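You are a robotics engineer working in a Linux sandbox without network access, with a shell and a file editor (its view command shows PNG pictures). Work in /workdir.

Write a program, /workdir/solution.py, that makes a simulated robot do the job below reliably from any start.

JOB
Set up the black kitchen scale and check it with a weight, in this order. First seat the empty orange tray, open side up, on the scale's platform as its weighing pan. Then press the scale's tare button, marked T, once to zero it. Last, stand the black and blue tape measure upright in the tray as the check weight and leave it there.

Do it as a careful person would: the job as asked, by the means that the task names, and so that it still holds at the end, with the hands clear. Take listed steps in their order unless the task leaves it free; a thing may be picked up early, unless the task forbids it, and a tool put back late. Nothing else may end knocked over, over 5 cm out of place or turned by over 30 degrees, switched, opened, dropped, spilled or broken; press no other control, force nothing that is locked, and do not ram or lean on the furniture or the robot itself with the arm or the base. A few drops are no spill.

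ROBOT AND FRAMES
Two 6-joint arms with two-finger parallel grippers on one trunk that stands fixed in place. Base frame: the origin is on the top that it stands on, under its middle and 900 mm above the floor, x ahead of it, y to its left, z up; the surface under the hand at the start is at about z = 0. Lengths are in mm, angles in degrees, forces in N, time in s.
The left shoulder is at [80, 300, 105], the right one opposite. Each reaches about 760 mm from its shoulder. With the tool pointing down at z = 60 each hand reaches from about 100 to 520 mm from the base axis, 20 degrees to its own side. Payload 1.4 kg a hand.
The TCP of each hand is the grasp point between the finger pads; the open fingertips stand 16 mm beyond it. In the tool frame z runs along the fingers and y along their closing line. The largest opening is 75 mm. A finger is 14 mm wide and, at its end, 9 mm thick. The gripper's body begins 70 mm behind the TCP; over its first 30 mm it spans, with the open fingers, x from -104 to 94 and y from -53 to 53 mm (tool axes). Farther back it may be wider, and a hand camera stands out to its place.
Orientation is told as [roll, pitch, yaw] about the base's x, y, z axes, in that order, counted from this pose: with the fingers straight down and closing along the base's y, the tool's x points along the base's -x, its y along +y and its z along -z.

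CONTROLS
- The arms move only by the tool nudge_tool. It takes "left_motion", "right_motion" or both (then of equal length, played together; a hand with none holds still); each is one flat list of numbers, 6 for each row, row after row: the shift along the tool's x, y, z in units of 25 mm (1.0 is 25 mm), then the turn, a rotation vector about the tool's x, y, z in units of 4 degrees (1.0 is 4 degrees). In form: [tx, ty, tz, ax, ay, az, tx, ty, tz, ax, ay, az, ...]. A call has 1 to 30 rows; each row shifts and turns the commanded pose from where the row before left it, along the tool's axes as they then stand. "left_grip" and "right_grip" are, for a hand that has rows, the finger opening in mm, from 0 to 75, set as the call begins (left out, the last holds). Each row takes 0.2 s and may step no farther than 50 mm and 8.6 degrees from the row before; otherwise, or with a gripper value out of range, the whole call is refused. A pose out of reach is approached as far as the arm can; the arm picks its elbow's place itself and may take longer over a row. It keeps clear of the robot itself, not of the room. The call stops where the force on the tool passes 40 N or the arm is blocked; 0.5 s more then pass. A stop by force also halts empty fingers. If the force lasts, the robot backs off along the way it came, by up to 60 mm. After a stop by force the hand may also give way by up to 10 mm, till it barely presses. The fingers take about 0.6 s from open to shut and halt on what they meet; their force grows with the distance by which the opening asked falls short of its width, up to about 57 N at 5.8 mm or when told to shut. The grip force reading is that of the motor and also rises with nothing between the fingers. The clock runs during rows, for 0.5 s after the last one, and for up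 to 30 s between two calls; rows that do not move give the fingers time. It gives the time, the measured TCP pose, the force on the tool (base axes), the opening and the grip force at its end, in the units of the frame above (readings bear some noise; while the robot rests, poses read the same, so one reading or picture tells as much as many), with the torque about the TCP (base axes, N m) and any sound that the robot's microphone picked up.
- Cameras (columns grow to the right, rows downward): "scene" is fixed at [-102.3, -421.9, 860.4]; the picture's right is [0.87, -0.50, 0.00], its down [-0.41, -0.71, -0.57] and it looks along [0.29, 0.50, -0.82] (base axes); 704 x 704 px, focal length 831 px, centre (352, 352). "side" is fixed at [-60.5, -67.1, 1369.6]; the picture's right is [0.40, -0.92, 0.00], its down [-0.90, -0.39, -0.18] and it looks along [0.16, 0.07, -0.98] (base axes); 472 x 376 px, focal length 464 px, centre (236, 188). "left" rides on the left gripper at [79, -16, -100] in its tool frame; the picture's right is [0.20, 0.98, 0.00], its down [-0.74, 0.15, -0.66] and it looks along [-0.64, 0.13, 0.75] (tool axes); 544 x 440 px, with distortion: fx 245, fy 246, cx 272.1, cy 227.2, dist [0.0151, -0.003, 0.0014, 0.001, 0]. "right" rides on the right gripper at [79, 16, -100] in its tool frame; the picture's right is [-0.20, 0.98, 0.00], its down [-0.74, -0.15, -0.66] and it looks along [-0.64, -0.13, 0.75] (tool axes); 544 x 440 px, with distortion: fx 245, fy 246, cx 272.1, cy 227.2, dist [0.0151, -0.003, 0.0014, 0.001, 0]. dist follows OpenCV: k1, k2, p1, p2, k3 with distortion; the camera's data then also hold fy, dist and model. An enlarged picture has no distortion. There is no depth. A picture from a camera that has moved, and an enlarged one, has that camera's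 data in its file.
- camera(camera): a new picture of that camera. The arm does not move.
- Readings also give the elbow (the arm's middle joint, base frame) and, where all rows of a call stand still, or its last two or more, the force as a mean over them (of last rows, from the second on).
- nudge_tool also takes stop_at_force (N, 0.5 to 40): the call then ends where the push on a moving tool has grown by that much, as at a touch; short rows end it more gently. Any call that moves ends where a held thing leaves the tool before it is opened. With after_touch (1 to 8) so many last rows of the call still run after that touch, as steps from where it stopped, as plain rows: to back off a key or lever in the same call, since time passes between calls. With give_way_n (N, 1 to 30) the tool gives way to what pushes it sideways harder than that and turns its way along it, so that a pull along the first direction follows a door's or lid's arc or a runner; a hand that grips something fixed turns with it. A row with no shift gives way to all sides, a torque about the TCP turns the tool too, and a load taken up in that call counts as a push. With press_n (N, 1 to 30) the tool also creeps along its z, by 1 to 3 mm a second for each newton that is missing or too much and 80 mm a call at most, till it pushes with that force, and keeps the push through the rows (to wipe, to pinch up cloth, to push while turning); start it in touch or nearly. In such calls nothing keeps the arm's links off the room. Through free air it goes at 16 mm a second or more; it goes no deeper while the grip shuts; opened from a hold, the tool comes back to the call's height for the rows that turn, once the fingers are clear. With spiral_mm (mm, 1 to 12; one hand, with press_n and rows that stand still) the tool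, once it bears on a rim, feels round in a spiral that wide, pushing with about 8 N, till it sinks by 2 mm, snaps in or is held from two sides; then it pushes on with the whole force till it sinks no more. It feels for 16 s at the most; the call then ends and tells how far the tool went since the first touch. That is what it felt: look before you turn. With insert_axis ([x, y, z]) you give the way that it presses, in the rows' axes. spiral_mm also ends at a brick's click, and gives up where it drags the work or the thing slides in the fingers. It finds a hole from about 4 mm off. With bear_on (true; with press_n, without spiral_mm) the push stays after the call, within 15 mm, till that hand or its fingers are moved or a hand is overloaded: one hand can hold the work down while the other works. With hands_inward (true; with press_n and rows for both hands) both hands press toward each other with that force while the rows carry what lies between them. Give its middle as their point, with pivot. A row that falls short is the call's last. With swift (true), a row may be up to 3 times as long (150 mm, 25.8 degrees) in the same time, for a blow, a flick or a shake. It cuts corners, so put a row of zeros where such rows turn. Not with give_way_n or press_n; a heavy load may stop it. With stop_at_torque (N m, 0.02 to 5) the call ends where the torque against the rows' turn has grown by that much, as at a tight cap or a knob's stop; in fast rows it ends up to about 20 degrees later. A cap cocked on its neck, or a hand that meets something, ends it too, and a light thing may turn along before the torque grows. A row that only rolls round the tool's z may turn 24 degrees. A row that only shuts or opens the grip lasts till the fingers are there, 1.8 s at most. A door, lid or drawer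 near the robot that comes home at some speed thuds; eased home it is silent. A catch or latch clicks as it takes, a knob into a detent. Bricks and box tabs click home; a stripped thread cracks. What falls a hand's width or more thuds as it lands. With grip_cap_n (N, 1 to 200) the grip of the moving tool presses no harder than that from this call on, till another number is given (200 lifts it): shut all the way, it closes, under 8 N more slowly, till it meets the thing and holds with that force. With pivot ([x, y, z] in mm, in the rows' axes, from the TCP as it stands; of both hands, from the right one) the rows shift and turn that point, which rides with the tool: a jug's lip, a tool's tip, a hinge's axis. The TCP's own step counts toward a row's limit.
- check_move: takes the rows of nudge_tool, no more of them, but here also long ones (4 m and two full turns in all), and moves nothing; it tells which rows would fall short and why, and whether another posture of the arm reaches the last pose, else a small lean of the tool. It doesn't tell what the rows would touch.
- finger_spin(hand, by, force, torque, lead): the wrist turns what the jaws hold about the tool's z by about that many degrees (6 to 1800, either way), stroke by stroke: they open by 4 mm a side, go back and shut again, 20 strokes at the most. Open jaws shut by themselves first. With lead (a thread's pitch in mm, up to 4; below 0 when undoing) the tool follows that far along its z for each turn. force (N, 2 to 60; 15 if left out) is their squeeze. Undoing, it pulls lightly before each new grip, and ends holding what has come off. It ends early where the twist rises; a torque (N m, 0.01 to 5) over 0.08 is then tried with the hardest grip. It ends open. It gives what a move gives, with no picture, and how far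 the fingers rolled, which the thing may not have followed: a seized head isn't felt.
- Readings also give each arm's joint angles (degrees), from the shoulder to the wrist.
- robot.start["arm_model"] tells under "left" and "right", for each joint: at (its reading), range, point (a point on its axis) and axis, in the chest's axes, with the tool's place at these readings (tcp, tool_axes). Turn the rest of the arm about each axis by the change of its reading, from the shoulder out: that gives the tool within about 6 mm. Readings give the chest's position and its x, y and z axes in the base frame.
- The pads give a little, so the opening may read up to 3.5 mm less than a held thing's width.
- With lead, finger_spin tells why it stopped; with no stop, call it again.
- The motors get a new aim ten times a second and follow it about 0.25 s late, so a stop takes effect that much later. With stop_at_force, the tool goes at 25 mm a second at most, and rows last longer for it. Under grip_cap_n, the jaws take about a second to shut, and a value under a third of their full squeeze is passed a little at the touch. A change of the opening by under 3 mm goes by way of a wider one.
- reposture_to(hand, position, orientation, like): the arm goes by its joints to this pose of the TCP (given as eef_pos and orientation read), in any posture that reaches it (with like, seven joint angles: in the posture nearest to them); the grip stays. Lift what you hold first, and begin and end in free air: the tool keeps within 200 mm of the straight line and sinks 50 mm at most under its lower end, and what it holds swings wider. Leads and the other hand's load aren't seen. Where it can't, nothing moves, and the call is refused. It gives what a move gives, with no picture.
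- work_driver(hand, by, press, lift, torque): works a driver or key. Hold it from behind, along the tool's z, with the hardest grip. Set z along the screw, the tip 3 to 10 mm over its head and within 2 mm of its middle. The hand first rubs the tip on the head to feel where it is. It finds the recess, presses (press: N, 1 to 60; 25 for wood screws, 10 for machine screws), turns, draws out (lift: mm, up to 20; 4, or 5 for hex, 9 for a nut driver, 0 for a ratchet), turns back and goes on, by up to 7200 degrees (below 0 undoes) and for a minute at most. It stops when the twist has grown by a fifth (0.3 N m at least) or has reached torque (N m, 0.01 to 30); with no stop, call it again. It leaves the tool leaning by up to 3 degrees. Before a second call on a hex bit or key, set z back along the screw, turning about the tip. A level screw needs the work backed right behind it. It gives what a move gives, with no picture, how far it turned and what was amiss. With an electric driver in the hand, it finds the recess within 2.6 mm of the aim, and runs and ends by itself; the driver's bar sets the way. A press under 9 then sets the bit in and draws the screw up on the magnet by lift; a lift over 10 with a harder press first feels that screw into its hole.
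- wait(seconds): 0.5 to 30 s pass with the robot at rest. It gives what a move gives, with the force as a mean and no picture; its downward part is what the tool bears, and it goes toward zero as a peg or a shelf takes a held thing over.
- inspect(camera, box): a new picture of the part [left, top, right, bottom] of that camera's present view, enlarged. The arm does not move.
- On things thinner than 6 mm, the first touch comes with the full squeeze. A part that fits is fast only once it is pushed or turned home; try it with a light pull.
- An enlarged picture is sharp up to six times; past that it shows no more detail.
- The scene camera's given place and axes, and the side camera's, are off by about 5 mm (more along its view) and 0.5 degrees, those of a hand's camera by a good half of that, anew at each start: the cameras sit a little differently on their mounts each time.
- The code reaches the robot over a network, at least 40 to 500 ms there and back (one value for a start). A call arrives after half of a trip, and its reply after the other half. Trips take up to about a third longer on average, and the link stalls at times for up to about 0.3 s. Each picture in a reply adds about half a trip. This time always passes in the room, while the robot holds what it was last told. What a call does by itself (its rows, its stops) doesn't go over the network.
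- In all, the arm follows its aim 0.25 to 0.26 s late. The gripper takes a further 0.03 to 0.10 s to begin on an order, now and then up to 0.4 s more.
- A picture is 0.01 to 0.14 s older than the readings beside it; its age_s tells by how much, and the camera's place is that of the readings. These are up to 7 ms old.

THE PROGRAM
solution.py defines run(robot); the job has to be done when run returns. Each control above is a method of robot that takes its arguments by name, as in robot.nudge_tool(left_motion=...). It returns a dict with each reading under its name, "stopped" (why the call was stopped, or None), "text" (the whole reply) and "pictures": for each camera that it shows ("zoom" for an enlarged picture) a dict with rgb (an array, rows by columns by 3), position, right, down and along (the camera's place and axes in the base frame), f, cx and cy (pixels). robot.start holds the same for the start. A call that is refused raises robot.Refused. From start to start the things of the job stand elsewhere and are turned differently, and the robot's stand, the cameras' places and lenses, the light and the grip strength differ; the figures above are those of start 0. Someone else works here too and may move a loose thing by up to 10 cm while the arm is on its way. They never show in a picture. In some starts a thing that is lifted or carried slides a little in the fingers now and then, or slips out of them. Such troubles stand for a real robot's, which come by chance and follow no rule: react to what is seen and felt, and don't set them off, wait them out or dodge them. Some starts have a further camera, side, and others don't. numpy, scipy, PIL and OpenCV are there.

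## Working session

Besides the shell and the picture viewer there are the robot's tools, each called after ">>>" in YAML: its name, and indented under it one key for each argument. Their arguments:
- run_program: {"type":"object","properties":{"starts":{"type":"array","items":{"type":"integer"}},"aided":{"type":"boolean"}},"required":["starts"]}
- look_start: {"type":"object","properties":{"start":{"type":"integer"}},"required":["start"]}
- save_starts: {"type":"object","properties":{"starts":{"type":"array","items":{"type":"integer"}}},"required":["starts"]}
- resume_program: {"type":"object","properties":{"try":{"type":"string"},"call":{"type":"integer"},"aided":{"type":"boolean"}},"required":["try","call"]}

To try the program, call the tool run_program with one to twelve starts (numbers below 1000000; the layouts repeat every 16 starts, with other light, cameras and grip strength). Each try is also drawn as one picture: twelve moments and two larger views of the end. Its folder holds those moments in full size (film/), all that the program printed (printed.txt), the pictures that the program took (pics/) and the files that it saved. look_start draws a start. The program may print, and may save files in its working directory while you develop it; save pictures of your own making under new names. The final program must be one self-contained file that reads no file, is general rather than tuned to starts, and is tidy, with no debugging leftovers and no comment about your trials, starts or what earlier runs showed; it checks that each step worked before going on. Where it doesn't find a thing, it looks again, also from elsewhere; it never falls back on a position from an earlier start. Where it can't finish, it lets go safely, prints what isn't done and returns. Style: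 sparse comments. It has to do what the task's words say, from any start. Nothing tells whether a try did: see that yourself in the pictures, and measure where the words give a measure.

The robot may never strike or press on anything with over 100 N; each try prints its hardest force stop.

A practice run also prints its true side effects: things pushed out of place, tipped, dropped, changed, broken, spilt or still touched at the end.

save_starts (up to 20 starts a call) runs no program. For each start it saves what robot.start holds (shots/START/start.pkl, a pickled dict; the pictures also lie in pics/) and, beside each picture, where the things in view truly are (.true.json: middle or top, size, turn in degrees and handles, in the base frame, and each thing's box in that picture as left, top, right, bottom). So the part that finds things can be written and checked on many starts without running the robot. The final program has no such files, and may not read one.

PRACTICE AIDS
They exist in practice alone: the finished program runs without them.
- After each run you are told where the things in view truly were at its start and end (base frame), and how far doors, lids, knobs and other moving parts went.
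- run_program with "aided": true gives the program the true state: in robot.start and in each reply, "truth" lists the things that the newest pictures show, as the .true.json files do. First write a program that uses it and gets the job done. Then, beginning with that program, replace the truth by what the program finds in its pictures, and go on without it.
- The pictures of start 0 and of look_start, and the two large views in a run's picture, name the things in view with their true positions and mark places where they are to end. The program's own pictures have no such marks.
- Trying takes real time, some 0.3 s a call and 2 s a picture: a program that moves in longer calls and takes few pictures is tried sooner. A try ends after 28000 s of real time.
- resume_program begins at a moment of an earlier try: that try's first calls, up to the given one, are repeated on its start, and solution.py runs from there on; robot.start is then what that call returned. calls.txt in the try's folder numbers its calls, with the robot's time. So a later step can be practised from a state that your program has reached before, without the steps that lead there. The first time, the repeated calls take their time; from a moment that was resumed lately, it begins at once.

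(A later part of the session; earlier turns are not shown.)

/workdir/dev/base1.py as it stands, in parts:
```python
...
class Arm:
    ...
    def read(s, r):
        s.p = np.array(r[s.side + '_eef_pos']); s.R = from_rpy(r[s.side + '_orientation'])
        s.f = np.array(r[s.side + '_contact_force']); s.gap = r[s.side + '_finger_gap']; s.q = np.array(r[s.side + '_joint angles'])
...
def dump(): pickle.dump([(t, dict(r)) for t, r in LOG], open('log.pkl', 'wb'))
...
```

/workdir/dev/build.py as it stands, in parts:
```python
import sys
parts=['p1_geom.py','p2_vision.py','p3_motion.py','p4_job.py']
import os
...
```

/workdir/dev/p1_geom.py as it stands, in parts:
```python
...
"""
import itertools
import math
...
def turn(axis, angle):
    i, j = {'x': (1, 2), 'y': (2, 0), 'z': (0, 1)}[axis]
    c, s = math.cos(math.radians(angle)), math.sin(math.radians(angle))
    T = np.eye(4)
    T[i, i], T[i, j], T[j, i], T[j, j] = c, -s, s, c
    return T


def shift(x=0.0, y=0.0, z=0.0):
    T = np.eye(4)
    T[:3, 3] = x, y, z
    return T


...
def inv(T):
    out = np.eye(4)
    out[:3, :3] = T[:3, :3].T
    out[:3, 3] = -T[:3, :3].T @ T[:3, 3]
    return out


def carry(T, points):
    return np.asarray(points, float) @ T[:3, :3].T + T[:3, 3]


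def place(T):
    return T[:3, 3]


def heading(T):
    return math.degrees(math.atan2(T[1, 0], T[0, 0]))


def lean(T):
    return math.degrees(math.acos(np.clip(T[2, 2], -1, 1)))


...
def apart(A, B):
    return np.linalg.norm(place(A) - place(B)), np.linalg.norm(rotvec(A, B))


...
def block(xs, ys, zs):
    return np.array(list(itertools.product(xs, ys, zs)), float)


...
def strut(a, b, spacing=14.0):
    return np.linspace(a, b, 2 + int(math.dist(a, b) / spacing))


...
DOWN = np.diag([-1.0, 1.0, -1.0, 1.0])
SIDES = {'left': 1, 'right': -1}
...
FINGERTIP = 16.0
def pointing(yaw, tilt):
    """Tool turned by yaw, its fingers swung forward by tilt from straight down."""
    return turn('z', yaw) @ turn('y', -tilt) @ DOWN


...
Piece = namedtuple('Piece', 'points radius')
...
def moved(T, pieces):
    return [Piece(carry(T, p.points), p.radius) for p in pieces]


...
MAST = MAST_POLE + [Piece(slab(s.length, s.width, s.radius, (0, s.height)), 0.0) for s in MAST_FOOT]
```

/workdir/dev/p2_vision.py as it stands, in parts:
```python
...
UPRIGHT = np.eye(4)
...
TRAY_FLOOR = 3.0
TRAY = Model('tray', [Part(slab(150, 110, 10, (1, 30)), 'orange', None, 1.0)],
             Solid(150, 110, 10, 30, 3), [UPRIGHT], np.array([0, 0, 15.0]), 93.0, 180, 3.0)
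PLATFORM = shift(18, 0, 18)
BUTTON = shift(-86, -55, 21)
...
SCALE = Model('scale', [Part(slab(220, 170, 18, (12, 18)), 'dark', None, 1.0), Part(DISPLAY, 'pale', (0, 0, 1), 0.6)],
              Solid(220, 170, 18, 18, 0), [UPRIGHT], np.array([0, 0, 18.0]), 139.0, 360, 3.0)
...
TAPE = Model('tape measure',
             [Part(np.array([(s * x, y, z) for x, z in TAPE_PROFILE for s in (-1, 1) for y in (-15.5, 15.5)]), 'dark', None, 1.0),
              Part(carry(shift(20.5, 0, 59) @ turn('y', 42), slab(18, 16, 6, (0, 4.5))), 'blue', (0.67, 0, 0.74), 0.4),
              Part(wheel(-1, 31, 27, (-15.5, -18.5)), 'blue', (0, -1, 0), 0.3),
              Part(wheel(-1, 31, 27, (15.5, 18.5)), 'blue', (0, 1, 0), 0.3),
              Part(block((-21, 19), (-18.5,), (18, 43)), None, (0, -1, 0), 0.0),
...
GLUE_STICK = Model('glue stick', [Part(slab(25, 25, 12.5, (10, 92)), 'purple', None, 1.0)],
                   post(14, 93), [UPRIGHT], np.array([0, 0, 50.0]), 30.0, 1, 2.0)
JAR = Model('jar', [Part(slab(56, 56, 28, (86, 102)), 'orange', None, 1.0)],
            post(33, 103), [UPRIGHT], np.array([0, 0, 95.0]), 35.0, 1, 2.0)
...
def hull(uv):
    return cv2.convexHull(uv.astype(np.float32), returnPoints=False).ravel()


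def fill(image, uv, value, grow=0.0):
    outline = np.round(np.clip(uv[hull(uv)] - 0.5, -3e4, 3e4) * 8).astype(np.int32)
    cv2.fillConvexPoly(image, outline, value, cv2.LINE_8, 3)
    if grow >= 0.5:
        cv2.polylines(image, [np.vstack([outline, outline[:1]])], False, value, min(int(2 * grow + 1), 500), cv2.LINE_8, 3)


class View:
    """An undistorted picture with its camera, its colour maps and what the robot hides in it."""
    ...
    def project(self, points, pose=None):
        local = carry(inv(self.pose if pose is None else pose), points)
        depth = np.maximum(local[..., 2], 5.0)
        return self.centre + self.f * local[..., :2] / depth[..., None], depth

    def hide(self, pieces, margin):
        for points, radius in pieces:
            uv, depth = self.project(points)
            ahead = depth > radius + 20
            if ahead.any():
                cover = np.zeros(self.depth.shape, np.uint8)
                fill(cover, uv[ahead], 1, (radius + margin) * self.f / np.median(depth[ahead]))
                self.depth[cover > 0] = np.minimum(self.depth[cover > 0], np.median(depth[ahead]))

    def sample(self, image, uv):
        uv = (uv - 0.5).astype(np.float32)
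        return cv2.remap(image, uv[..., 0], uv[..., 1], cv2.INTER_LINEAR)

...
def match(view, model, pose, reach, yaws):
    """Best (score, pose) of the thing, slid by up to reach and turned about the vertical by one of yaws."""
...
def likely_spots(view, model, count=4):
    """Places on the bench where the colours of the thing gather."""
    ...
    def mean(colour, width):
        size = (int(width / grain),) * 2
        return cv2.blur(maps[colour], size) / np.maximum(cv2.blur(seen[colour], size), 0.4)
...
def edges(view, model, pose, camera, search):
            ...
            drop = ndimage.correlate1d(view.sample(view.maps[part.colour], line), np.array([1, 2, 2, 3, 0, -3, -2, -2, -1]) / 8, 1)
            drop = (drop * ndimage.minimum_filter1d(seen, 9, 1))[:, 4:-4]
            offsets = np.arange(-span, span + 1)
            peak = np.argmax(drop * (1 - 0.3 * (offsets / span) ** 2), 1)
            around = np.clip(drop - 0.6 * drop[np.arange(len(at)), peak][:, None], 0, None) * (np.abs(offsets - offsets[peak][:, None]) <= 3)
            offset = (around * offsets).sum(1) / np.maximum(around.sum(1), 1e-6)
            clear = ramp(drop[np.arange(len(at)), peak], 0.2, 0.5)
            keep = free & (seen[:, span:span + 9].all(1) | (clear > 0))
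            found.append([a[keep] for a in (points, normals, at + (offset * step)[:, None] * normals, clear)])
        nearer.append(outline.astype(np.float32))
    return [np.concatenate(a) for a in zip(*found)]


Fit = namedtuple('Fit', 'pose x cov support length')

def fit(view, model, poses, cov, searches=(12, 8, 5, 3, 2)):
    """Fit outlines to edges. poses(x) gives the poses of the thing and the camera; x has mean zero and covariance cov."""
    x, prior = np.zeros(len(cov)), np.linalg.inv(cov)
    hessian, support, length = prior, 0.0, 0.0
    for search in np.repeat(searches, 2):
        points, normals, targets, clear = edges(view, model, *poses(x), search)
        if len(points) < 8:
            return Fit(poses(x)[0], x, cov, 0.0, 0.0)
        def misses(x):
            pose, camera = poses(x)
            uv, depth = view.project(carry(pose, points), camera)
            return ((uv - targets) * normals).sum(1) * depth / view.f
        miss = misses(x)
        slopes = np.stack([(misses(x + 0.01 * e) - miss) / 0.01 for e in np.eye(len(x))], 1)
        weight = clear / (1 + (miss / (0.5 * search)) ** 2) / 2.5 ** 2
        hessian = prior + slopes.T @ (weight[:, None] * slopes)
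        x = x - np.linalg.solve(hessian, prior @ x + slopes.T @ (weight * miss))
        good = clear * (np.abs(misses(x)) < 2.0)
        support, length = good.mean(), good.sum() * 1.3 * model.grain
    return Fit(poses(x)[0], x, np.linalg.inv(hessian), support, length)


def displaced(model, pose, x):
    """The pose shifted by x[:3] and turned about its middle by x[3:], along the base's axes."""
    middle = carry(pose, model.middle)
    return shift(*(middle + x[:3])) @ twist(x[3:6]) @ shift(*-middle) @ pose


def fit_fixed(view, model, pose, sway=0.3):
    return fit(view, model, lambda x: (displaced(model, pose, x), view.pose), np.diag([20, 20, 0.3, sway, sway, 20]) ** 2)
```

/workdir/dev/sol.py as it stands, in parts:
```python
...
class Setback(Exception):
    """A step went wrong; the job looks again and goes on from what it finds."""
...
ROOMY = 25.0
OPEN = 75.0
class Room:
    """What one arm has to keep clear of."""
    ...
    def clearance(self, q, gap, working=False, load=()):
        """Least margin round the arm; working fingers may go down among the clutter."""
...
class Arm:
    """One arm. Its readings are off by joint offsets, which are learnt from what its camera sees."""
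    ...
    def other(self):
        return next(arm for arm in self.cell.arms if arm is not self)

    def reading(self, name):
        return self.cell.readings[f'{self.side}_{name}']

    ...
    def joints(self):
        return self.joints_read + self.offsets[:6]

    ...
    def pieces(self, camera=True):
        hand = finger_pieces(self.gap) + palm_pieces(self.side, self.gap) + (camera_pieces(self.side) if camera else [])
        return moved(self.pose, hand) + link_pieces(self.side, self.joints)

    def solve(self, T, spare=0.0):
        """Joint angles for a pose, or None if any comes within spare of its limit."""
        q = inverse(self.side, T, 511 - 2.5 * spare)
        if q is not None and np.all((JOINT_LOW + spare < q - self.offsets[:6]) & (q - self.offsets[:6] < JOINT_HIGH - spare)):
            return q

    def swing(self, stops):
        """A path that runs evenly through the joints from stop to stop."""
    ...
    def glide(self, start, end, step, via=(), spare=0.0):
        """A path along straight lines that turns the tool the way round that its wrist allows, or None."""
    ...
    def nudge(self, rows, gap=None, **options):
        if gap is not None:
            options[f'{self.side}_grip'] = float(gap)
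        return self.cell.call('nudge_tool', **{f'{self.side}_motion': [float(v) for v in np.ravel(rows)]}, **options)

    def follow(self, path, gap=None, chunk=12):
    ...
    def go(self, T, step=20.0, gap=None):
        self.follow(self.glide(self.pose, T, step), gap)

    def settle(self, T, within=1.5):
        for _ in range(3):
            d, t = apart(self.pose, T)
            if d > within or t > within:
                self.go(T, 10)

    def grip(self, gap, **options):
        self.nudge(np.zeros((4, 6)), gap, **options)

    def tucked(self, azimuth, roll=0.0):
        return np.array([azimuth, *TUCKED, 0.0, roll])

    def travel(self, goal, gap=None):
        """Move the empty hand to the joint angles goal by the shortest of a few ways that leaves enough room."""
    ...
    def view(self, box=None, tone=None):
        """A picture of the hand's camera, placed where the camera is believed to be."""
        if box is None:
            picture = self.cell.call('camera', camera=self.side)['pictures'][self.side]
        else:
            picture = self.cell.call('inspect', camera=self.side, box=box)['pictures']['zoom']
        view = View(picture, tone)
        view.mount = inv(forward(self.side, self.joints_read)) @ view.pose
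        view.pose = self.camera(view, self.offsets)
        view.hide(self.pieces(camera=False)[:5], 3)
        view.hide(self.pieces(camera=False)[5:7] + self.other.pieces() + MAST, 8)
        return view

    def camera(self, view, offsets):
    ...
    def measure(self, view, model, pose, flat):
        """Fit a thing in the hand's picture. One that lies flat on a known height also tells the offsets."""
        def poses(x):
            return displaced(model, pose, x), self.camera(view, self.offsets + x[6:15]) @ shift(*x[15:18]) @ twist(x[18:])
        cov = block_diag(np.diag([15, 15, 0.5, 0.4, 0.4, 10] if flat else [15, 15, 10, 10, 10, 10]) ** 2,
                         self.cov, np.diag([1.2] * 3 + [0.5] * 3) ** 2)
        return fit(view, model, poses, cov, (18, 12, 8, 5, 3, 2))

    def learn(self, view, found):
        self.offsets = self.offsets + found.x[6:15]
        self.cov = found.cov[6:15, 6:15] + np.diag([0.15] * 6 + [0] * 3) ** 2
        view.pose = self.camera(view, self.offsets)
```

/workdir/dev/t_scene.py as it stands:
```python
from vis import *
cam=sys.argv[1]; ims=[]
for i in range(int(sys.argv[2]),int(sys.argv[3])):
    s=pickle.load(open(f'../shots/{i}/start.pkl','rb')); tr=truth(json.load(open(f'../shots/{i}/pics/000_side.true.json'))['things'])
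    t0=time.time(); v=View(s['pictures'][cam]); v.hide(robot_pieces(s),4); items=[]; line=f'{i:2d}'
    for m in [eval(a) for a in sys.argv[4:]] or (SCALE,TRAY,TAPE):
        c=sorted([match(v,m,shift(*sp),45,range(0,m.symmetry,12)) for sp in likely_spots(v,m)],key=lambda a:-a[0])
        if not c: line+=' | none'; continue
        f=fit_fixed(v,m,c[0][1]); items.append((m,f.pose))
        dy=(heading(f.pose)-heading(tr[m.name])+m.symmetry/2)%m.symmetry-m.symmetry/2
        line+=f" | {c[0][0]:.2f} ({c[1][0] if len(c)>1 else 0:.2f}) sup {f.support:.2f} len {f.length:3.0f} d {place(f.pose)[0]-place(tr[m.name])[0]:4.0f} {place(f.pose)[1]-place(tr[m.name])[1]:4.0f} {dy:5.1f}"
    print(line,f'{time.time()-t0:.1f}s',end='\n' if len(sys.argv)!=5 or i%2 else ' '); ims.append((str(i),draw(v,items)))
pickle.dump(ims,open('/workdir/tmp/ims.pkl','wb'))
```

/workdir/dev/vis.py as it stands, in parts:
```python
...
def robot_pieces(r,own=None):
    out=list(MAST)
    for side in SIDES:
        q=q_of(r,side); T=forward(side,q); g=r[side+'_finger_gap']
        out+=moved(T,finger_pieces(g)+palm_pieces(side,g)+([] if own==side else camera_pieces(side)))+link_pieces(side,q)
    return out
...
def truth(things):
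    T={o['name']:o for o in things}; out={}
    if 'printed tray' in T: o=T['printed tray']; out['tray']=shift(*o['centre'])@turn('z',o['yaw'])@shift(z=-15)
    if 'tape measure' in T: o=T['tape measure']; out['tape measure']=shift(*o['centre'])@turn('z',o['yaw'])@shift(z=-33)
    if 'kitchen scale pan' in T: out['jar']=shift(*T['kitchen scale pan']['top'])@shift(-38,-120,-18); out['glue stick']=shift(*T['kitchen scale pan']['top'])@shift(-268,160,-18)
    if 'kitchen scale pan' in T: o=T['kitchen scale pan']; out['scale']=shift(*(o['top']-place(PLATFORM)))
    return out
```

View /workdir/tmp/a.png

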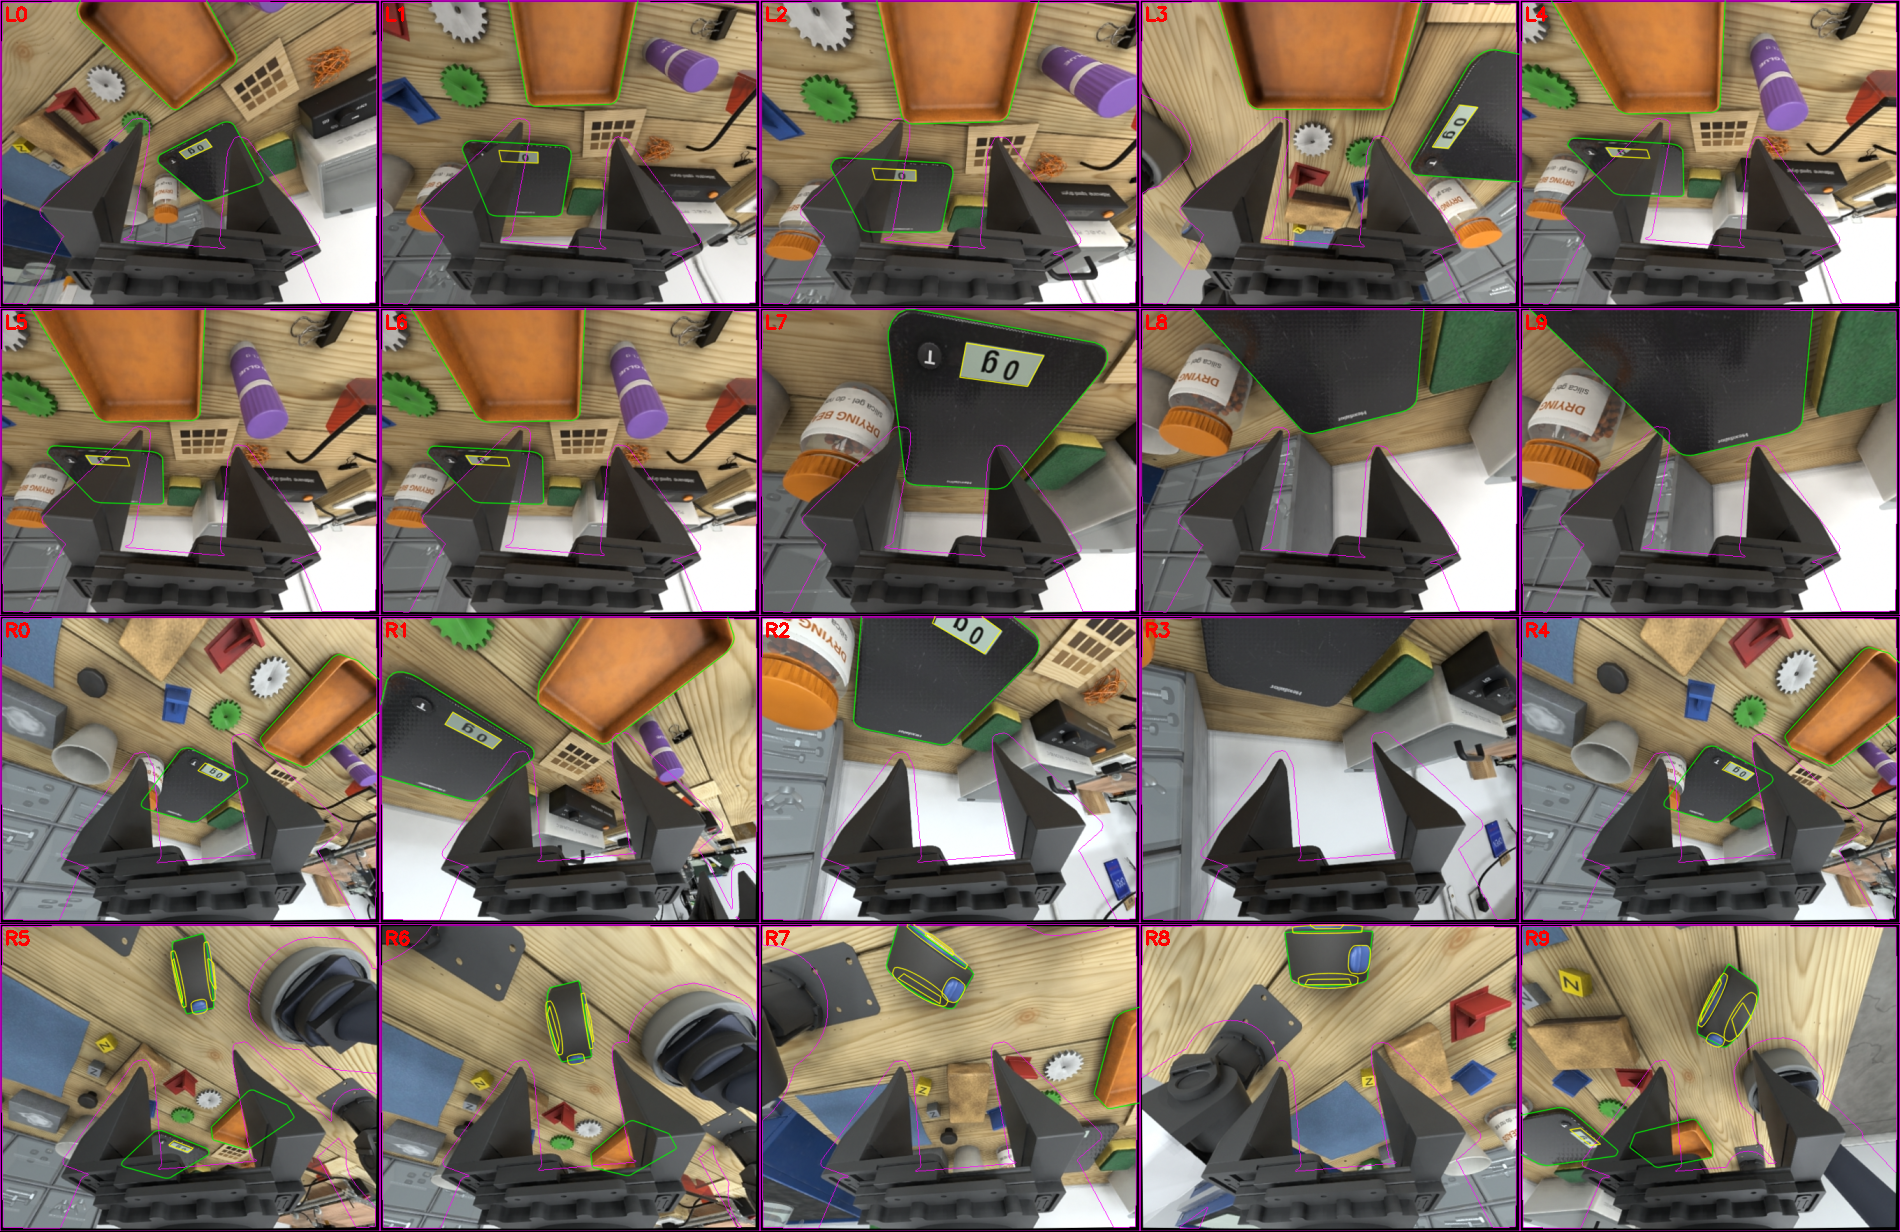

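```bash
cd /workdir/dev && python3 - <<'E'
s=open('p2_vision.py').read()
old=s[s.index("    def hide(self"):s.index("    def sample(")]
new='''    def behind(self, pieces, margin):
        """The same view with these pieces standing in it."""
        view = copy.copy(self)
        view.depth = self.depth.copy()
        for points, radius in pieces:
            uv, depth = self.project(points)
            ahead = depth > radius + 20
            if ahead.any():
                cover = np.zeros(self.depth.shape, np.uint8)
                fill(cover, uv[ahead], 1, (radius + margin) * self.f / np.median(depth[ahead]))
                view.depth[cover > 0] = np.minimum(view.depth[cover > 0], np.median(depth[ahead]))
        return view

    def box(self, point, radius):
        """The part of the picture round a point, or None if that lies outside."""
        uv, depth = self.project(point)
        reach = radius * self.f / depth
        low, high = np.clip([uv - reach, uv + reach], 0, self.size).astype(int)
        return [*map(int, low), *map(int, high)] if np.all(high - low > max(reach, 16)) else None

'''
s=s.replace(old,new)
s=s.replace("found.append([a[keep] for a in (points, normals, at + (offset * step)[:, None] * normals, clear)])","main = np.full(len(at), part.facing is None)\n            found.append([a[keep] for a in (points, normals, at + (offset * step)[:, None] * normals, clear, main)])")
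s=s.replace("Fit = namedtuple('Fit', 'pose x cov support length')","# Support is the share of the visible outlines that edges confirm; length and marks are those of the body and of its details.\nFit = namedtuple('Fit', 'pose x cov support length marks')")
s=s.replace("    hessian, support, length = prior, 0.0, 0.0\n","")
s=s.replace("points, normals, targets, clear = edges","points, normals, targets, clear, main = edges")
s=s.replace("return Fit(poses(x)[0], x, cov, 0.0, 0.0)","return Fit(poses(x)[0], x, cov, 0.0, 0.0, 0.0)")
old=s[s.index("        good = clear *"):s.index("def displaced")]
new='''    good = clear * (np.abs(misses(x)) < 2.0)
    lengths = 1.3 * model.grain * good[main].sum(), 1.3 * model.grain * good[~main].sum()
    return Fit(poses(x)[0], x, np.linalg.inv(hessian), good.mean(), *lengths)


'''
s=s.replace(old,new)
open('p2_vision.py','w').write(s)
s=open('p1_geom.py').read()
s=s.replace("import itertools","import copy\nimport itertools")
open('p1_geom.py','w').write(s)
s=open('p3_motion.py').read()
s=s.replace("""        view.hide(self.pieces(camera=False)[:5], 3)
        view.hide(self.pieces(camera=False)[5:7] + self.other.pieces() + MAST, 8)
        return view
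""","""        own = self.pieces(camera=False)
        return view.behind(own[:5], 4).behind(own[5:7] + self.other.pieces() + MAST, 8)
""")
open('p3_motion.py','w').write(s)
for f in ('t_scene.py',):
    s=open(f).read(); s=s.replace("v=View(s['pictures'][cam]); v.hide(robot_pieces(s),4)","v=View(s['pictures'][cam]).behind(robot_pieces(s),4)"); open(f,'w').write(s)
E
cat > p4_job.py <<'E'

# ---------------------------------------------------------------- the job

class Failure(Exception):
    """The job cannot be finished."""


# hold is the tool's pose in the thing's frame; seat is the thing's pose in that of base, or on the bench if that is None.
Plan = namedtuple('Plan', 'score arm hold gap base seat')
CARRY_HEIGHT = 60.0


def holds(model):
    """Ways to grip a thing, as (tool pose in its frame, opening, cost)."""
    if model is TRAY:
        spots = [(turn('z', yaw) @ shift(0, out, 27), 32.0, cost) for yaw, out, cost in ((0, 53.5, 0), (180, 53.5, 0), (90, 73.5, 15), (270, 73.5, 15))]
    else:
        spots = [(shift(z=42), 68.0, 0), (shift(z=52), 54.0, 8)]
    return [(spot @ pointing(yaw, tilt), gap, cost + 0.1 * abs(tilt))
            for spot, gap, cost in spots for yaw in (0, 180) for tilt in range(-10, 40, 5)]


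def seats(model):
    """Where a thing is to end, as (base, pose in its frame, cost)."""
    if model is TRAY:
        return [(SCALE, PLATFORM @ turn('z', yaw), 0 if yaw % 180 else 4) for yaw in range(0, 360, 90)]
    return [(TRAY, shift(z=TRAY_FLOOR) @ turn('z', yaw), 0) for yaw in range(0, 360, 15)]


def hull_piece(model):
    return Piece(np.vstack([part.points for part in model.parts]), 0.0)


def outline_piece(model):
    s = model.solid
    corners = block((-s.length / 2, s.length / 2), (-s.width / 2, s.width / 2), (0,))[[0, 1, 3, 2, 0]]
    ring = np.vstack([strut(a, b, 18) for a, b in zip(corners, corners[1:])])
    return Piece(np.vstack([ring, ring + (0, 0, s.height)]), 0.0)


class Cell:
    def __init__(self, robot):
        self.robot, self.readings = robot, robot.start
        self.arms = [Arm(self, side) for side in SIDES]
        self.cameras = [name for name in ('scene', 'side') if name in robot.start['pictures']]
        self.poses, self.first_seen = {}, {}

    def call(self, control, **arguments):
        reply = getattr(self.robot, control)(**arguments)
        if 'time_s' in reply:
            self.readings = reply
        return reply

    # Looking

    def fixed_view(self, camera, box=None, tone=None):
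        if box is None:
            picture = self.call('camera', camera=camera)['pictures'][camera]
        else:
            picture = self.call('inspect', camera=camera, box=box)['pictures']['zoom']
        return View(picture, tone).behind(MAST + self.arms[0].pieces() + self.arms[1].pieces(), 4)

    def floor(self, model, spot):
        """Height of what a thing would stand on there."""
        height = 0.0
        for base, top in ((SCALE, SCALE.solid.height), (TRAY, TRAY_FLOOR))[:{TRAY: 1, TAPE: 2}.get(model, 0)]:
            if base in self.poses:
                x, y, _ = carry(inv(self.poses[base]), (spot[0], spot[1], 0))
                if abs(x) < base.solid.length / 2 and abs(y) < base.solid.width / 2:
                    height = place(self.poses[base])[2] + top
        return height

    def with_others(self, view, model):
        others = {SCALE: (TRAY, TAPE, JAR), TRAY: (TAPE, JAR)}.get(model, ())
        return view.behind([p for m in others if m in self.poses for p in moved(self.poses[m], [hull_piece(m)])], 3)

    def candidates(self, view, model, spots, reach=45):
        found = [match(view, model, shift(spot[0], spot[1], self.floor(model, spot)) @ stance, reach, range(0, model.symmetry, 12))
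                 for spot in spots for stance in model.stances]
        return [pose for score, pose in sorted(found, key=lambda f: -f[0]) if score > 0.25]

    @staticmethod
    def sure(model, found):
        return found.support > 0.6 and found.length > 1.8 * model.radius and (len(model.parts) == 1 or found.marks > 20)

    def spot_from_above(self, camera, view, model):
        """Look for a thing in a fixed camera's picture, and make sure of it in an enlarged one."""
        for pose in self.candidates(view, model, likely_spots(view, model))[:3]:
            box = view.box(carry(pose, model.middle), model.radius + 45)
            if box:
                close = self.with_others(self.fixed_view(camera, box, view.tone), model)
                score, pose = match(close, model, pose, 15, range(0, model.symmetry, 6))
                found = fit_fixed(close, model, pose)
                note('fixed', camera, model, score, found, close)
                if score > 0.55 and self.sure(model, found):
                    self.poses[model] = found.pose
                    return True
        return False

    def survey(self, models):
        missing = list(models)
        for camera in self.cameras:
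            if missing:
                view = self.fixed_view(camera)
                missing = [model for model in missing if not self.spot_from_above(camera, view, model)]
        return missing

    def track(self, arm, view, model, reach=60):
        """Measure a thing that should be near its known pose in a hand's picture."""
        close = self.with_others(view, model)
        score, pose = match(close, model, self.poses[model], reach, range(-15, 16, 5) if model.symmetry > 1 else [0])
        if score < 0.55:
            note('lost', arm.side, model, score, None, close)
            return None
        found = arm.measure(close, model, pose, True)
        note('hand', arm.side, model, score, found, close)
        if found.support < 0.6 or found.length < 1.8 * model.radius:
            return None
        if model.symmetry > 1:
            arm.learn(view, found)
        self.poses[model] = found.pose
        return found

    def look(self, arm, model):
        view = arm.view()
        if not self.track(arm, view, model):
            raise Setback(f'the {model.name} is not where it was')
        for neighbour in (JAR, GLUE_STICK):
            if neighbour in self.poses and math.dist(place(self.poses[neighbour]), place(self.poses[model])) < 200:
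                self.track(arm, view, neighbour, 40)
        return view

    # Planning

    @staticmethod
    def ease(arm, room, T, gap, backs=(90, 70, 50)):
        """Clearance at a working pose and on the way back from it along the fingers, and the pose at the end of that way."""
        q = arm.solve(T, 4)
        for back in backs if q is not None else ():
            hover = T @ shift(z=-back)
            up = arm.solve(hover, 4)
            if up is not None:
                return min(ROOMY, room.clearance(q, gap, True), room.clearance(up, gap, True)) - 0.1 * (backs[0] - back), hover
        return -math.inf, None

    def plans(self, model, pose, goals):
        found = []
        for arm in self.arms:
            room = Room(arm, self.poses, model)
            for hold, gap, cost in holds(model):
                pick = self.ease(arm, room, pose @ hold, gap)[0]
                for base, seat, price in goals if pick > 0 else ():
                    put = self.ease(arm, room, self.poses.get(base, UPRIGHT) @ seat @ hold, gap, (60, 50))[0]
                    if put > 0:
                        found.append(Plan(min(pick, put) + 0.3 * (pick + put) - cost - price, arm, hold, gap, base, seat))
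        return sorted(found, key=lambda plan: -plan.score)

    def carry_path(self, arm, model, hold, start, end):
        """The lowest way with enough room from one pose of the held thing to another, as tool joint angles."""
        room, load = Room(arm, self.poses, model), moved(inv(hold), [outline_piece(model)])
        a, b = place(start @ hold), place(end @ hold)
        across = np.cross(b - a, (0, 0, 1)) / max(math.dist(a[:2], b[:2]), 1)
        best = 0.0, None
        for up, aside in itertools.product((0, 25, 55), (0, 40, -40, 80, -80)):
            bend = aside * across + (0, 0, up)
            path = arm.glide(start @ hold, end @ hold, 22, (a + 0.25 * (b - a) + bend, a + 0.75 * (b - a) + bend), 1)
            if path:
                margin = min(ROOMY, *(room.clearance(q, 30, load=load) for q in path[:-1] or path)) - 0.08 * up - 0.03 * abs(aside)
                best = max(best, (margin, path), key=lambda b: b[0])
        return best[1]

    @staticmethod
    def lifted(pose):
        return shift(z=max(CARRY_HEIGHT - place(pose)[2], 15)) @ pose

    def choose(self, model):
        pose = self.poses[model]
        for plan in self.plans(model, pose, seats(model))[:12]:
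            goal = self.poses[plan.base] @ plan.seat
            if self.carry_path(plan.arm, model, plan.hold, self.lifted(pose), self.lifted(goal)):
                note('plan', plan.arm.side, model, plan.score, plan, None)
                return plan
        raise Failure(f'no way found to move the {model.name}')

    def viewpoint(self, arm, model):
        room, middle = Room(arm, self.poses), shift(*carry(self.poses[model], model.middle))
        best = 0.0, None
        for yaw, tilt in itertools.product(range(-180, 180, 15), range(0, 35, 5)):
            q = arm.solve(middle @ pointing(yaw, tilt) @ shift(0.35 * model.radius, 0, -125), 4)
            if q is not None:
                askew = abs((yaw - heading(self.poses[model]) + 180) % 360 - 180) if model is SCALE else abs(q[5])
                best = max(best, (min(room.clearance(q, OPEN), 40) + 10 - 0.2 * tilt - 0.1 * askew, q), key=lambda b: b[0])
        return best[1]

    # Moving

    def park(self, arm):
        q, azimuth = arm.joints, 55.0 * SIDES[arm.side]
        arm.follow(arm.swing([q, arm.tucked(q[0]), arm.tucked(azimuth)]), chunk=25)

    def pick(self, model, plan):
        arm = plan.arm
        for _ in range(3):
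            before = self.poses[model]
            hover = self.ease(arm, Room(arm, self.poses, model), before @ plan.hold, plan.gap)[1]
            arm.travel(arm.solve(hover), plan.gap)
            self.look(arm, model)
            if apart(before, self.poses[model])[0] < 12:
                break
        near = self.poses[model] @ plan.hold @ shift(z=-(model.solid.height + 26 - place(plan.hold)[2]))
        arm.go(near)
        self.look(arm, model)
        arm.settle(self.poses[model] @ plan.hold @ shift(z=-(model.solid.height + 26 - place(plan.hold)[2])), 2)
        arm.go(self.poses[model] @ plan.hold, 10)
        arm.settle(self.poses[model] @ plan.hold, 2)
        arm.grip(0)
        note('gripped', arm.gap)
        arm.held, arm.hold = model, inv(self.poses[model]) @ arm.pose
        arm.go(self.lifted(self.poses[model]) @ arm.hold, 12)

    def put(self, model, plan):
        arm = plan.arm
        goal = self.poses[plan.base] @ plan.seat
        arm.view()
        arm.follow(self.carry_path(arm, model, arm.hold, arm.pose @ inv(arm.hold), self.lifted(goal)), chunk=7)
        arm.view()
        arm.settle(shift(z=12) @ goal @ arm.hold)
        arm.view()
        for z in (6, 3, 0, -3, -6, -9):
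            arm.nudge(np.r_[inv(arm.pose)[:3, :3] @ (0, 0, -6 if z == 6 else -3) / 25, 0, 0, 0])
            note('lower', z, place(arm.pose @ inv(arm.hold))[2] - place(goal)[2], arm.reading('contact_force'))
        arm.view()
        arm.grip(plan.gap)
        arm.held = None
        self.poses[model] = goal
        arm.go(arm.pose @ shift(z=-50), 12)

    def transfer(self, model):
        plan = self.choose(model)
        if model is TRAY:
            plan.arm.travel(self.viewpoint(plan.arm, SCALE))
            self.look(plan.arm, SCALE)
            plan = self.choose(model)
        self.pick(model, plan)
        self.put(model, plan)
        plan.arm.travel(self.viewpoint(plan.arm, SCALE))
        view = self.look(plan.arm, SCALE)
        self.track(plan.arm, view, TRAY)
        if model is TAPE:
            self.track(plan.arm, view, TAPE)
        return plan.arm

    def tare(self, arm):
        room, best = Room(arm, self.poses, SCALE), (0.0, None)
        for yaw, tilt in itertools.product(range(-180, 180, 15), range(0, 30, 5)):
            press = BUTTON @ pointing(yaw, tilt) @ shift(-min(tilt, 5), 0, -FINGERTIP)
            score = self.ease(arm, room, self.poses[SCALE] @ press, 0, (70, 50))[0] - 0.3 * tilt - 0.03 * abs(yaw)
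            best = max(best, (score, press), key=lambda b: b[0])
        press = best[1]
        arm.travel(arm.solve(self.poses[SCALE] @ press @ shift(z=-50)), 0)
        self.look(arm, SCALE)
        arm.go(shift(z=12) @ self.poses[SCALE] @ press)
        arm.settle(shift(z=12) @ self.poses[SCALE] @ press)
        arm.view()
        down = np.r_[inv(arm.pose)[:3, :3] @ (0, 0, -1) / 25, 0, 0, 0]
        reply = arm.nudge([2.5 * down] * 10 + [-10 * down] * 3, stop_at_force=8, after_touch=3)
        note('pressed', reply['stopped'], reply['text'])
        arm.go(self.poses[SCALE] @ press @ shift(z=-50))
        arm.view()


def run(robot):
    cell = Cell(robot)
    for arm in cell.arms:
        cell.park(arm)
    missing = cell.survey([JAR, GLUE_STICK, SCALE, TRAY, TAPE])
    note('missing', [m.name for m in missing])
    cell.first_seen = {m: cell.poses[m] for m in (TRAY, TAPE)}
    arm = cell.transfer(TRAY)
    cell.tare(arm)
    arm = cell.transfer(TAPE)
    arm.travel(arm.tucked(arm.joints[0]))
E
cat > hook.py <<'E'

import pickle, traceback, time as _time
_LOG, _TXT = [], []
np.set_printoptions(precision=1, suppress=True, linewidth=220)
_STATE = {'truth': {}, 't': 0.0}
def _fmt(a):
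    if isinstance(a, Model): return a.name
    if isinstance(a, Fit):
        t = _STATE['truth'].get(_STATE.get('m')); e = ''
        return f'sup {a.support:.2f} len {a.length:.0f}/{a.marks:.0f} at {place(a.pose)} yaw {heading(a.pose):.1f} lean {lean(a.pose):.1f}'
    if isinstance(a, Plan): return f'hold {place(a.hold)} yaw {heading(a.hold @ DOWN):.0f} tilt {180 - lean(a.hold):.0f} gap {a.gap} seat {place(a.seat)} {heading(a.seat):.0f}'
    if isinstance(a, (float, np.floating)): return f'{a:.2f}'
    return str(a)
def note(*args):
    line = f'[{len(_LOG)}] ' + ' '.join(_fmt(a) for a in args if not isinstance(a, View) and a is not None)
    _TXT.append(line)
    if isinstance(args[-1], View):
        v, m, f = args[-1], args[2], args[4]
        im = v.rgb[:, :, ::-1].copy()
        cs, _ = cv2.findContours((v.depth < 1e4).astype(np.uint8), cv2.RETR_LIST, cv2.CHAIN_APPROX_NONE); cv2.drawContours(im, cs, -1, (255, 0, 255), 1)
        if f is not None:
            for p in m.parts:
                uv, _ = v.project(carry(f.pose, p.points), getattr(f, 'camera', None))
                cv2.polylines(im, [np.round((uv[hull(uv)] - .5) * 8).astype(np.int32)], True, (0, 255, 0), 1, cv2.LINE_AA, 3)
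        cv2.imwrite(f'fit_{len(_LOG):03d}_{len(_TXT):03d}_{args[0]}_{m.name[:4]}.jpg', im)
class _Robot:
    def __init__(s, robot):
        s._r, s.start, s.Refused = robot, robot.start, robot.Refused
        _LOG.append(('start', {}, dict(robot.start)))
    def __getattr__(s, name):
        def f(**k):
            r = getattr(s._r, name)(**k)
            _LOG.append((name, k, dict(r)))
            extra = [f'{a}: {b}' for a, b in r.items() if any(w in a for w in ('reach', 'sound', 'hear', 'short'))]
            if r.get('stopped') or extra: _TXT.append(f'[{len(_LOG)}] ! {r.get("stopped")} {extra}')
            if 'truth' in r and r.get('pictures'):
                th = r['truth']['things'] if isinstance(r['truth'], dict) else r['truth']
                _TXT.append(f'[{len(_LOG)}]    true ' + ' '.join(f"{o['name'][-7:]} {o.get('centre', o.get('top'))} {o.get('yaw')} {o.get('tilt', '')}" for o in th if o['name'] in ('printed tray', 'tape measure', 'kitchen scale pan')).replace('.0', ''))
            return r
        return f
_run = run
def run(robot):
    try:
        _run(_Robot(robot))
    except Exception:
        _TXT.append(traceback.format_exc()); print(traceback.format_exc()[-600:])
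    finally:
        pickle.dump(_LOG, open('log.pkl', 'wb')); open('notes.txt', 'w').write('\n'.join(_TXT) + '\n')
E
cat > t_plan.py <<'E'
import sol,sys
from vis import *
sol.note=lambda *a:None
class R:
    pass
def cell_for(i):
    s=pickle.load(open(f'../shots/{i}/start.pkl','rb')); tr=truth(json.load(open(f'../shots/{i}/pics/000_side.true.json'))['things'])
    r=R(); r.start=s; c=Cell(r); c.readings=dict(s)
    for side,sg in SIDES.items(): c.readings[side+'_joint angles']=[-55,-12,0,95,85,90,0]
    c.poses={m:tr[m.name] for m in (SCALE,TRAY,TAPE,JAR,GLUE_STICK)}; c.first_seen={m:c.poses[m] for m in (TRAY,TAPE)}
    return c
def show(p): return f'{p.arm.side} {p.score:.0f} hold {place(p.hold)} yaw {heading(p.hold @ DOWN):.0f} tilt {np.degrees(np.arcsin(-p.hold[2,0])):.0f} seat {heading(p.seat):.0f}'
if __name__=='__main__':
  for i in range(16):
    c=cell_for(i); line=f'{i}'; t0=time.time()
    for m in (TRAY,TAPE):
        try: p=c.choose(m); line+=' | '+show(p); c.poses[m]=c.poses[p.base]@p.seat
        except Failure as e: line+=f' | FAIL {len(c.plans(m,c.poses[m],seats(m)))}'
    print(line,f'{time.time()-t0:.1f}s')
E
python3 build.py hook.py; python3 t_plan.py
```

```text
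0 | left 20 hold [ -0.  -53.5  27. ] yaw -0 tilt 10 seat -90 | left 38 hold [ 0.  0. 42.] yaw 180 tilt 20 seat -105 2.7s
1 | left 19 hold [ -0.  -53.5  27. ] yaw -0 tilt 15 seat -90 | right 37 hold [ 0.  0. 42.] yaw 180 tilt 30 seat -75 2.1s
2 | left 19 hold [ -0.  -53.5  27. ] yaw -0 tilt 15 seat -90 | right 35 hold [ 0.  0. 42.] yaw 0 tilt 30 seat 105 2.3s
3 | left 20 hold [ -0.  -53.5  27. ] yaw -0 tilt 10 seat -90 | left 38 hold [ 0.  0. 42.] yaw 0 tilt 20 seat 75 2.2s
4 | left 20 hold [ -0.  -53.5  27. ] yaw -0 tilt 10 seat -90 | right 37 hold [ 0.  0. 42.] yaw 180 tilt 30 seat -75 2.7s
5 | left 20 hold [ -0.  -53.5  27. ] yaw -0 tilt 10 seat -90 | left 30 hold [ 0.  0. 42.] yaw 0 tilt 20 seat 75 2.2s
6 | left 20 hold [ -0.  -53.5  27. ] yaw -0 tilt 10 seat -90 | left 35 hold [ 0.  0. 42.] yaw 0 tilt 20 seat 75 2.7s
7 | right 20 hold [ 0.  53.5 27. ] yaw 180 tilt 10 seat 90 | right 38 hold [ 0.  0. 42.] yaw 0 tilt 15 seat -105 3.1s
8 | left 20 hold [ -0.  -53.5  27. ] yaw -0 tilt 10 seat -90 | left 36 hold [ 0.  0. 42.] yaw 0 tilt 35 seat 75 2.5s
9 | left 19 hold [ -0.  -53.5  27. ] yaw -0 tilt 15 seat -90 | left 32 hold [ 0.  0. 42.] yaw 180 tilt 25 seat -105 2.4s
10 | left 20 hold [ -0.  -53.5  27. ] yaw -0 tilt 10 seat -90 | left 38 hold [ 0.  0. 42.] yaw 180 tilt 20 seat -105 2.3s
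11 | left 20 hold [ -0.  -53.5  27. ] yaw -0 tilt 10 seat -90 | left -2 hold [ 0.  0. 52.] yaw 0 tilt 30 seat 60 2.0s
12 | left 20 hold [ -0.  -53.5  27. ] yaw -0 tilt 10 seat -90 | left 33 hold [ 0.  0. 42.] yaw 0 tilt 30 seat 75 2.4s
13 | left 20 hold [ -0.  -53.5  27. ] yaw -0 tilt 10 seat -90 | left 35 hold [ 0.  0. 42.] yaw 0 tilt 20 seat 75 2.4s
14 | left 20 hold [ -0.  -53.5  27. ] yaw -0 tilt 10 seat -90 | right 26 hold [ 0.  0. 42.] yaw 0 tilt 30 seat 75 2.2s
15 | left 19 hold [ -0.  -53.5  27. ] yaw -0 tilt 15 seat -90 | right 37 hold [ 0.  0. 42.] yaw 0 tilt 30 seat 105 2.5s
```

>>> run_program:
  starts: [0]
  aided: true

```text
start 0: the program ran to its end; ended at 84 s after 46 calls; force stops 0; side effects: none; picture: runs/006_start0/film.png
truly, at the start (base frame, mm): printed tray middle [219.0, 134.0, 15.0], turned 7.0 degrees; kitchen scale pan top [498.0, 70.0, 18.0], turned -90.0 degrees; kitchen scale tare button middle [394.0, 15.0, 19.0], slid to -0.0 (shut 0.0, open 2.0); tape measure middle [60.0, -126.0, 33.0], turned 47.0 degrees; dryer heat dial middle [432.0, 300.0, 57.0], turned to 0.0 degrees (shut 0.0, open 180.0); failed print middle [370.0, 303.0, 9.0], turned -90.0 degrees; printed knob middle [350.0, -175.0, 13.0], turned 132.0 degrees; printed block middle [450.0, -250.0, 18.0], turned -90.0 degrees; printed cup middle [450.0, -150.0, 38.0], turned -90.0 degrees; scorched coaster middle [350.0, 215.0, 3.0], turned -82.0 degrees; dryer start button middle [435.0, 430.0, 53.0], slid to -0.0 (shut 0.0, open 2.0); printed cube middle [270.0, -185.0, 10.0], turned 95.0 degrees; glass cleaner bottle middle [480.0, -370.0, 112.0], turned 110.0 degrees; sponge middle [510.0, 198.0, 16.0]; glue stick cap middle [230.0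, 230.0, 79.0], turned -90.0 degrees; spool dryer middle [559.0, 360.0, 46.0], turned -90.0 degrees
truly, at the end (base frame, mm): printed tray middle [516.0, 69.0, 33.0], turned -90.0 degrees; kitchen scale pan top [498.0, 70.0, 18.0], turned -90.0 degrees; kitchen scale tare button middle [394.0, 15.0, 19.0], slid to -0.0 (shut 0.0, open 2.0); tape measure middle [60.0, -126.0, 33.0], turned 47.0 degrees; lid middle [460.0, -50.0, 94.0], turned -90.0 degrees; bead jar middle [460.0, -50.0, 49.0], turned -90.0 degrees; kitchen scale middle [480.0, 70.0, 9.0], turned -90.0 degrees; printed gear middle [295.0, 10.0, 4.0], turned -53.0 degrees; printed bracket middle [325.0, -65.0, 20.0], turned 21.0 degrees; printed cup middle [450.0, -150.0, 38.0], turned -90.0 degrees; printed gear middle [220.0, 25.0, 4.0], turned -90.0 degrees; printed bracket middle [220.0, -45.0, 20.0], turned -16.0 degrees; printed knob middle [350.0, -175.0, 13.0], turned 132.0 degrees; sanding block middle [240.0, -120.0, 15.0], turned -10.0 degrees; scorched coaster middle [350.0, 215.0, 3.0], turned -82.0 degrees; sponge middle [510.0, 198.0, 16.0]
truly, parts that move: kitchen scale tare button slides from 0 (shut) to 2 (open) mm: -0 at the start, -0 to -0 on the way, -0 at the end; dryer heat dial turns from 0 (shut) to 180 (open) degrees: 0 at the start, 0 to 0 on the way, 0 at the end; dryer start button slides from 0 (shut) to 2 (open) mm: -0 at the start, -0 to -0 on the way, -0 at the end; glass cleaner bottle trigger turns from 0 (shut) to 20 (open) degrees: -0 at the start, -0 to -0 on the way, -0 at the end; clip lever turns from 0 (shut) to 35 (open) degrees: -0 at the start, -0 to -0 on the way, -0 at the end; engraver power switch turns from -12 (shut) to 12 (open) degrees: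 -12 at the start, -12 to -12 on the way, -12 at the end; clip lever turns from 0 (shut) to 35 (open) degrees: -0 at the start, -0 to -0 on the way, -0 at the end; clip lever turns from 0 (shut) to 35 (open) degrees: -0 at the start, -0 to -0 on the way, -0 at the end
Traceback (most recent call last):
  File "solution.py", line 1026, in run
    _run(_Robot(robot))
    ~~~~^^^^^^^^^^^^^^^
  File "solution.py", line 979, in run
    cell.tare(arm)
    ~~~~~~~~~^^^^^
  File "solution.py", line 960, in tare
    self.look(arm, SCALE)
    ~~~~~~~~~^^^^^^^^^^^^
  File "solution.py", line 826, in look
    raise Setback(f'the {model.name} is not where it was')
<run_path>.Setback: the scale is not where it was
```

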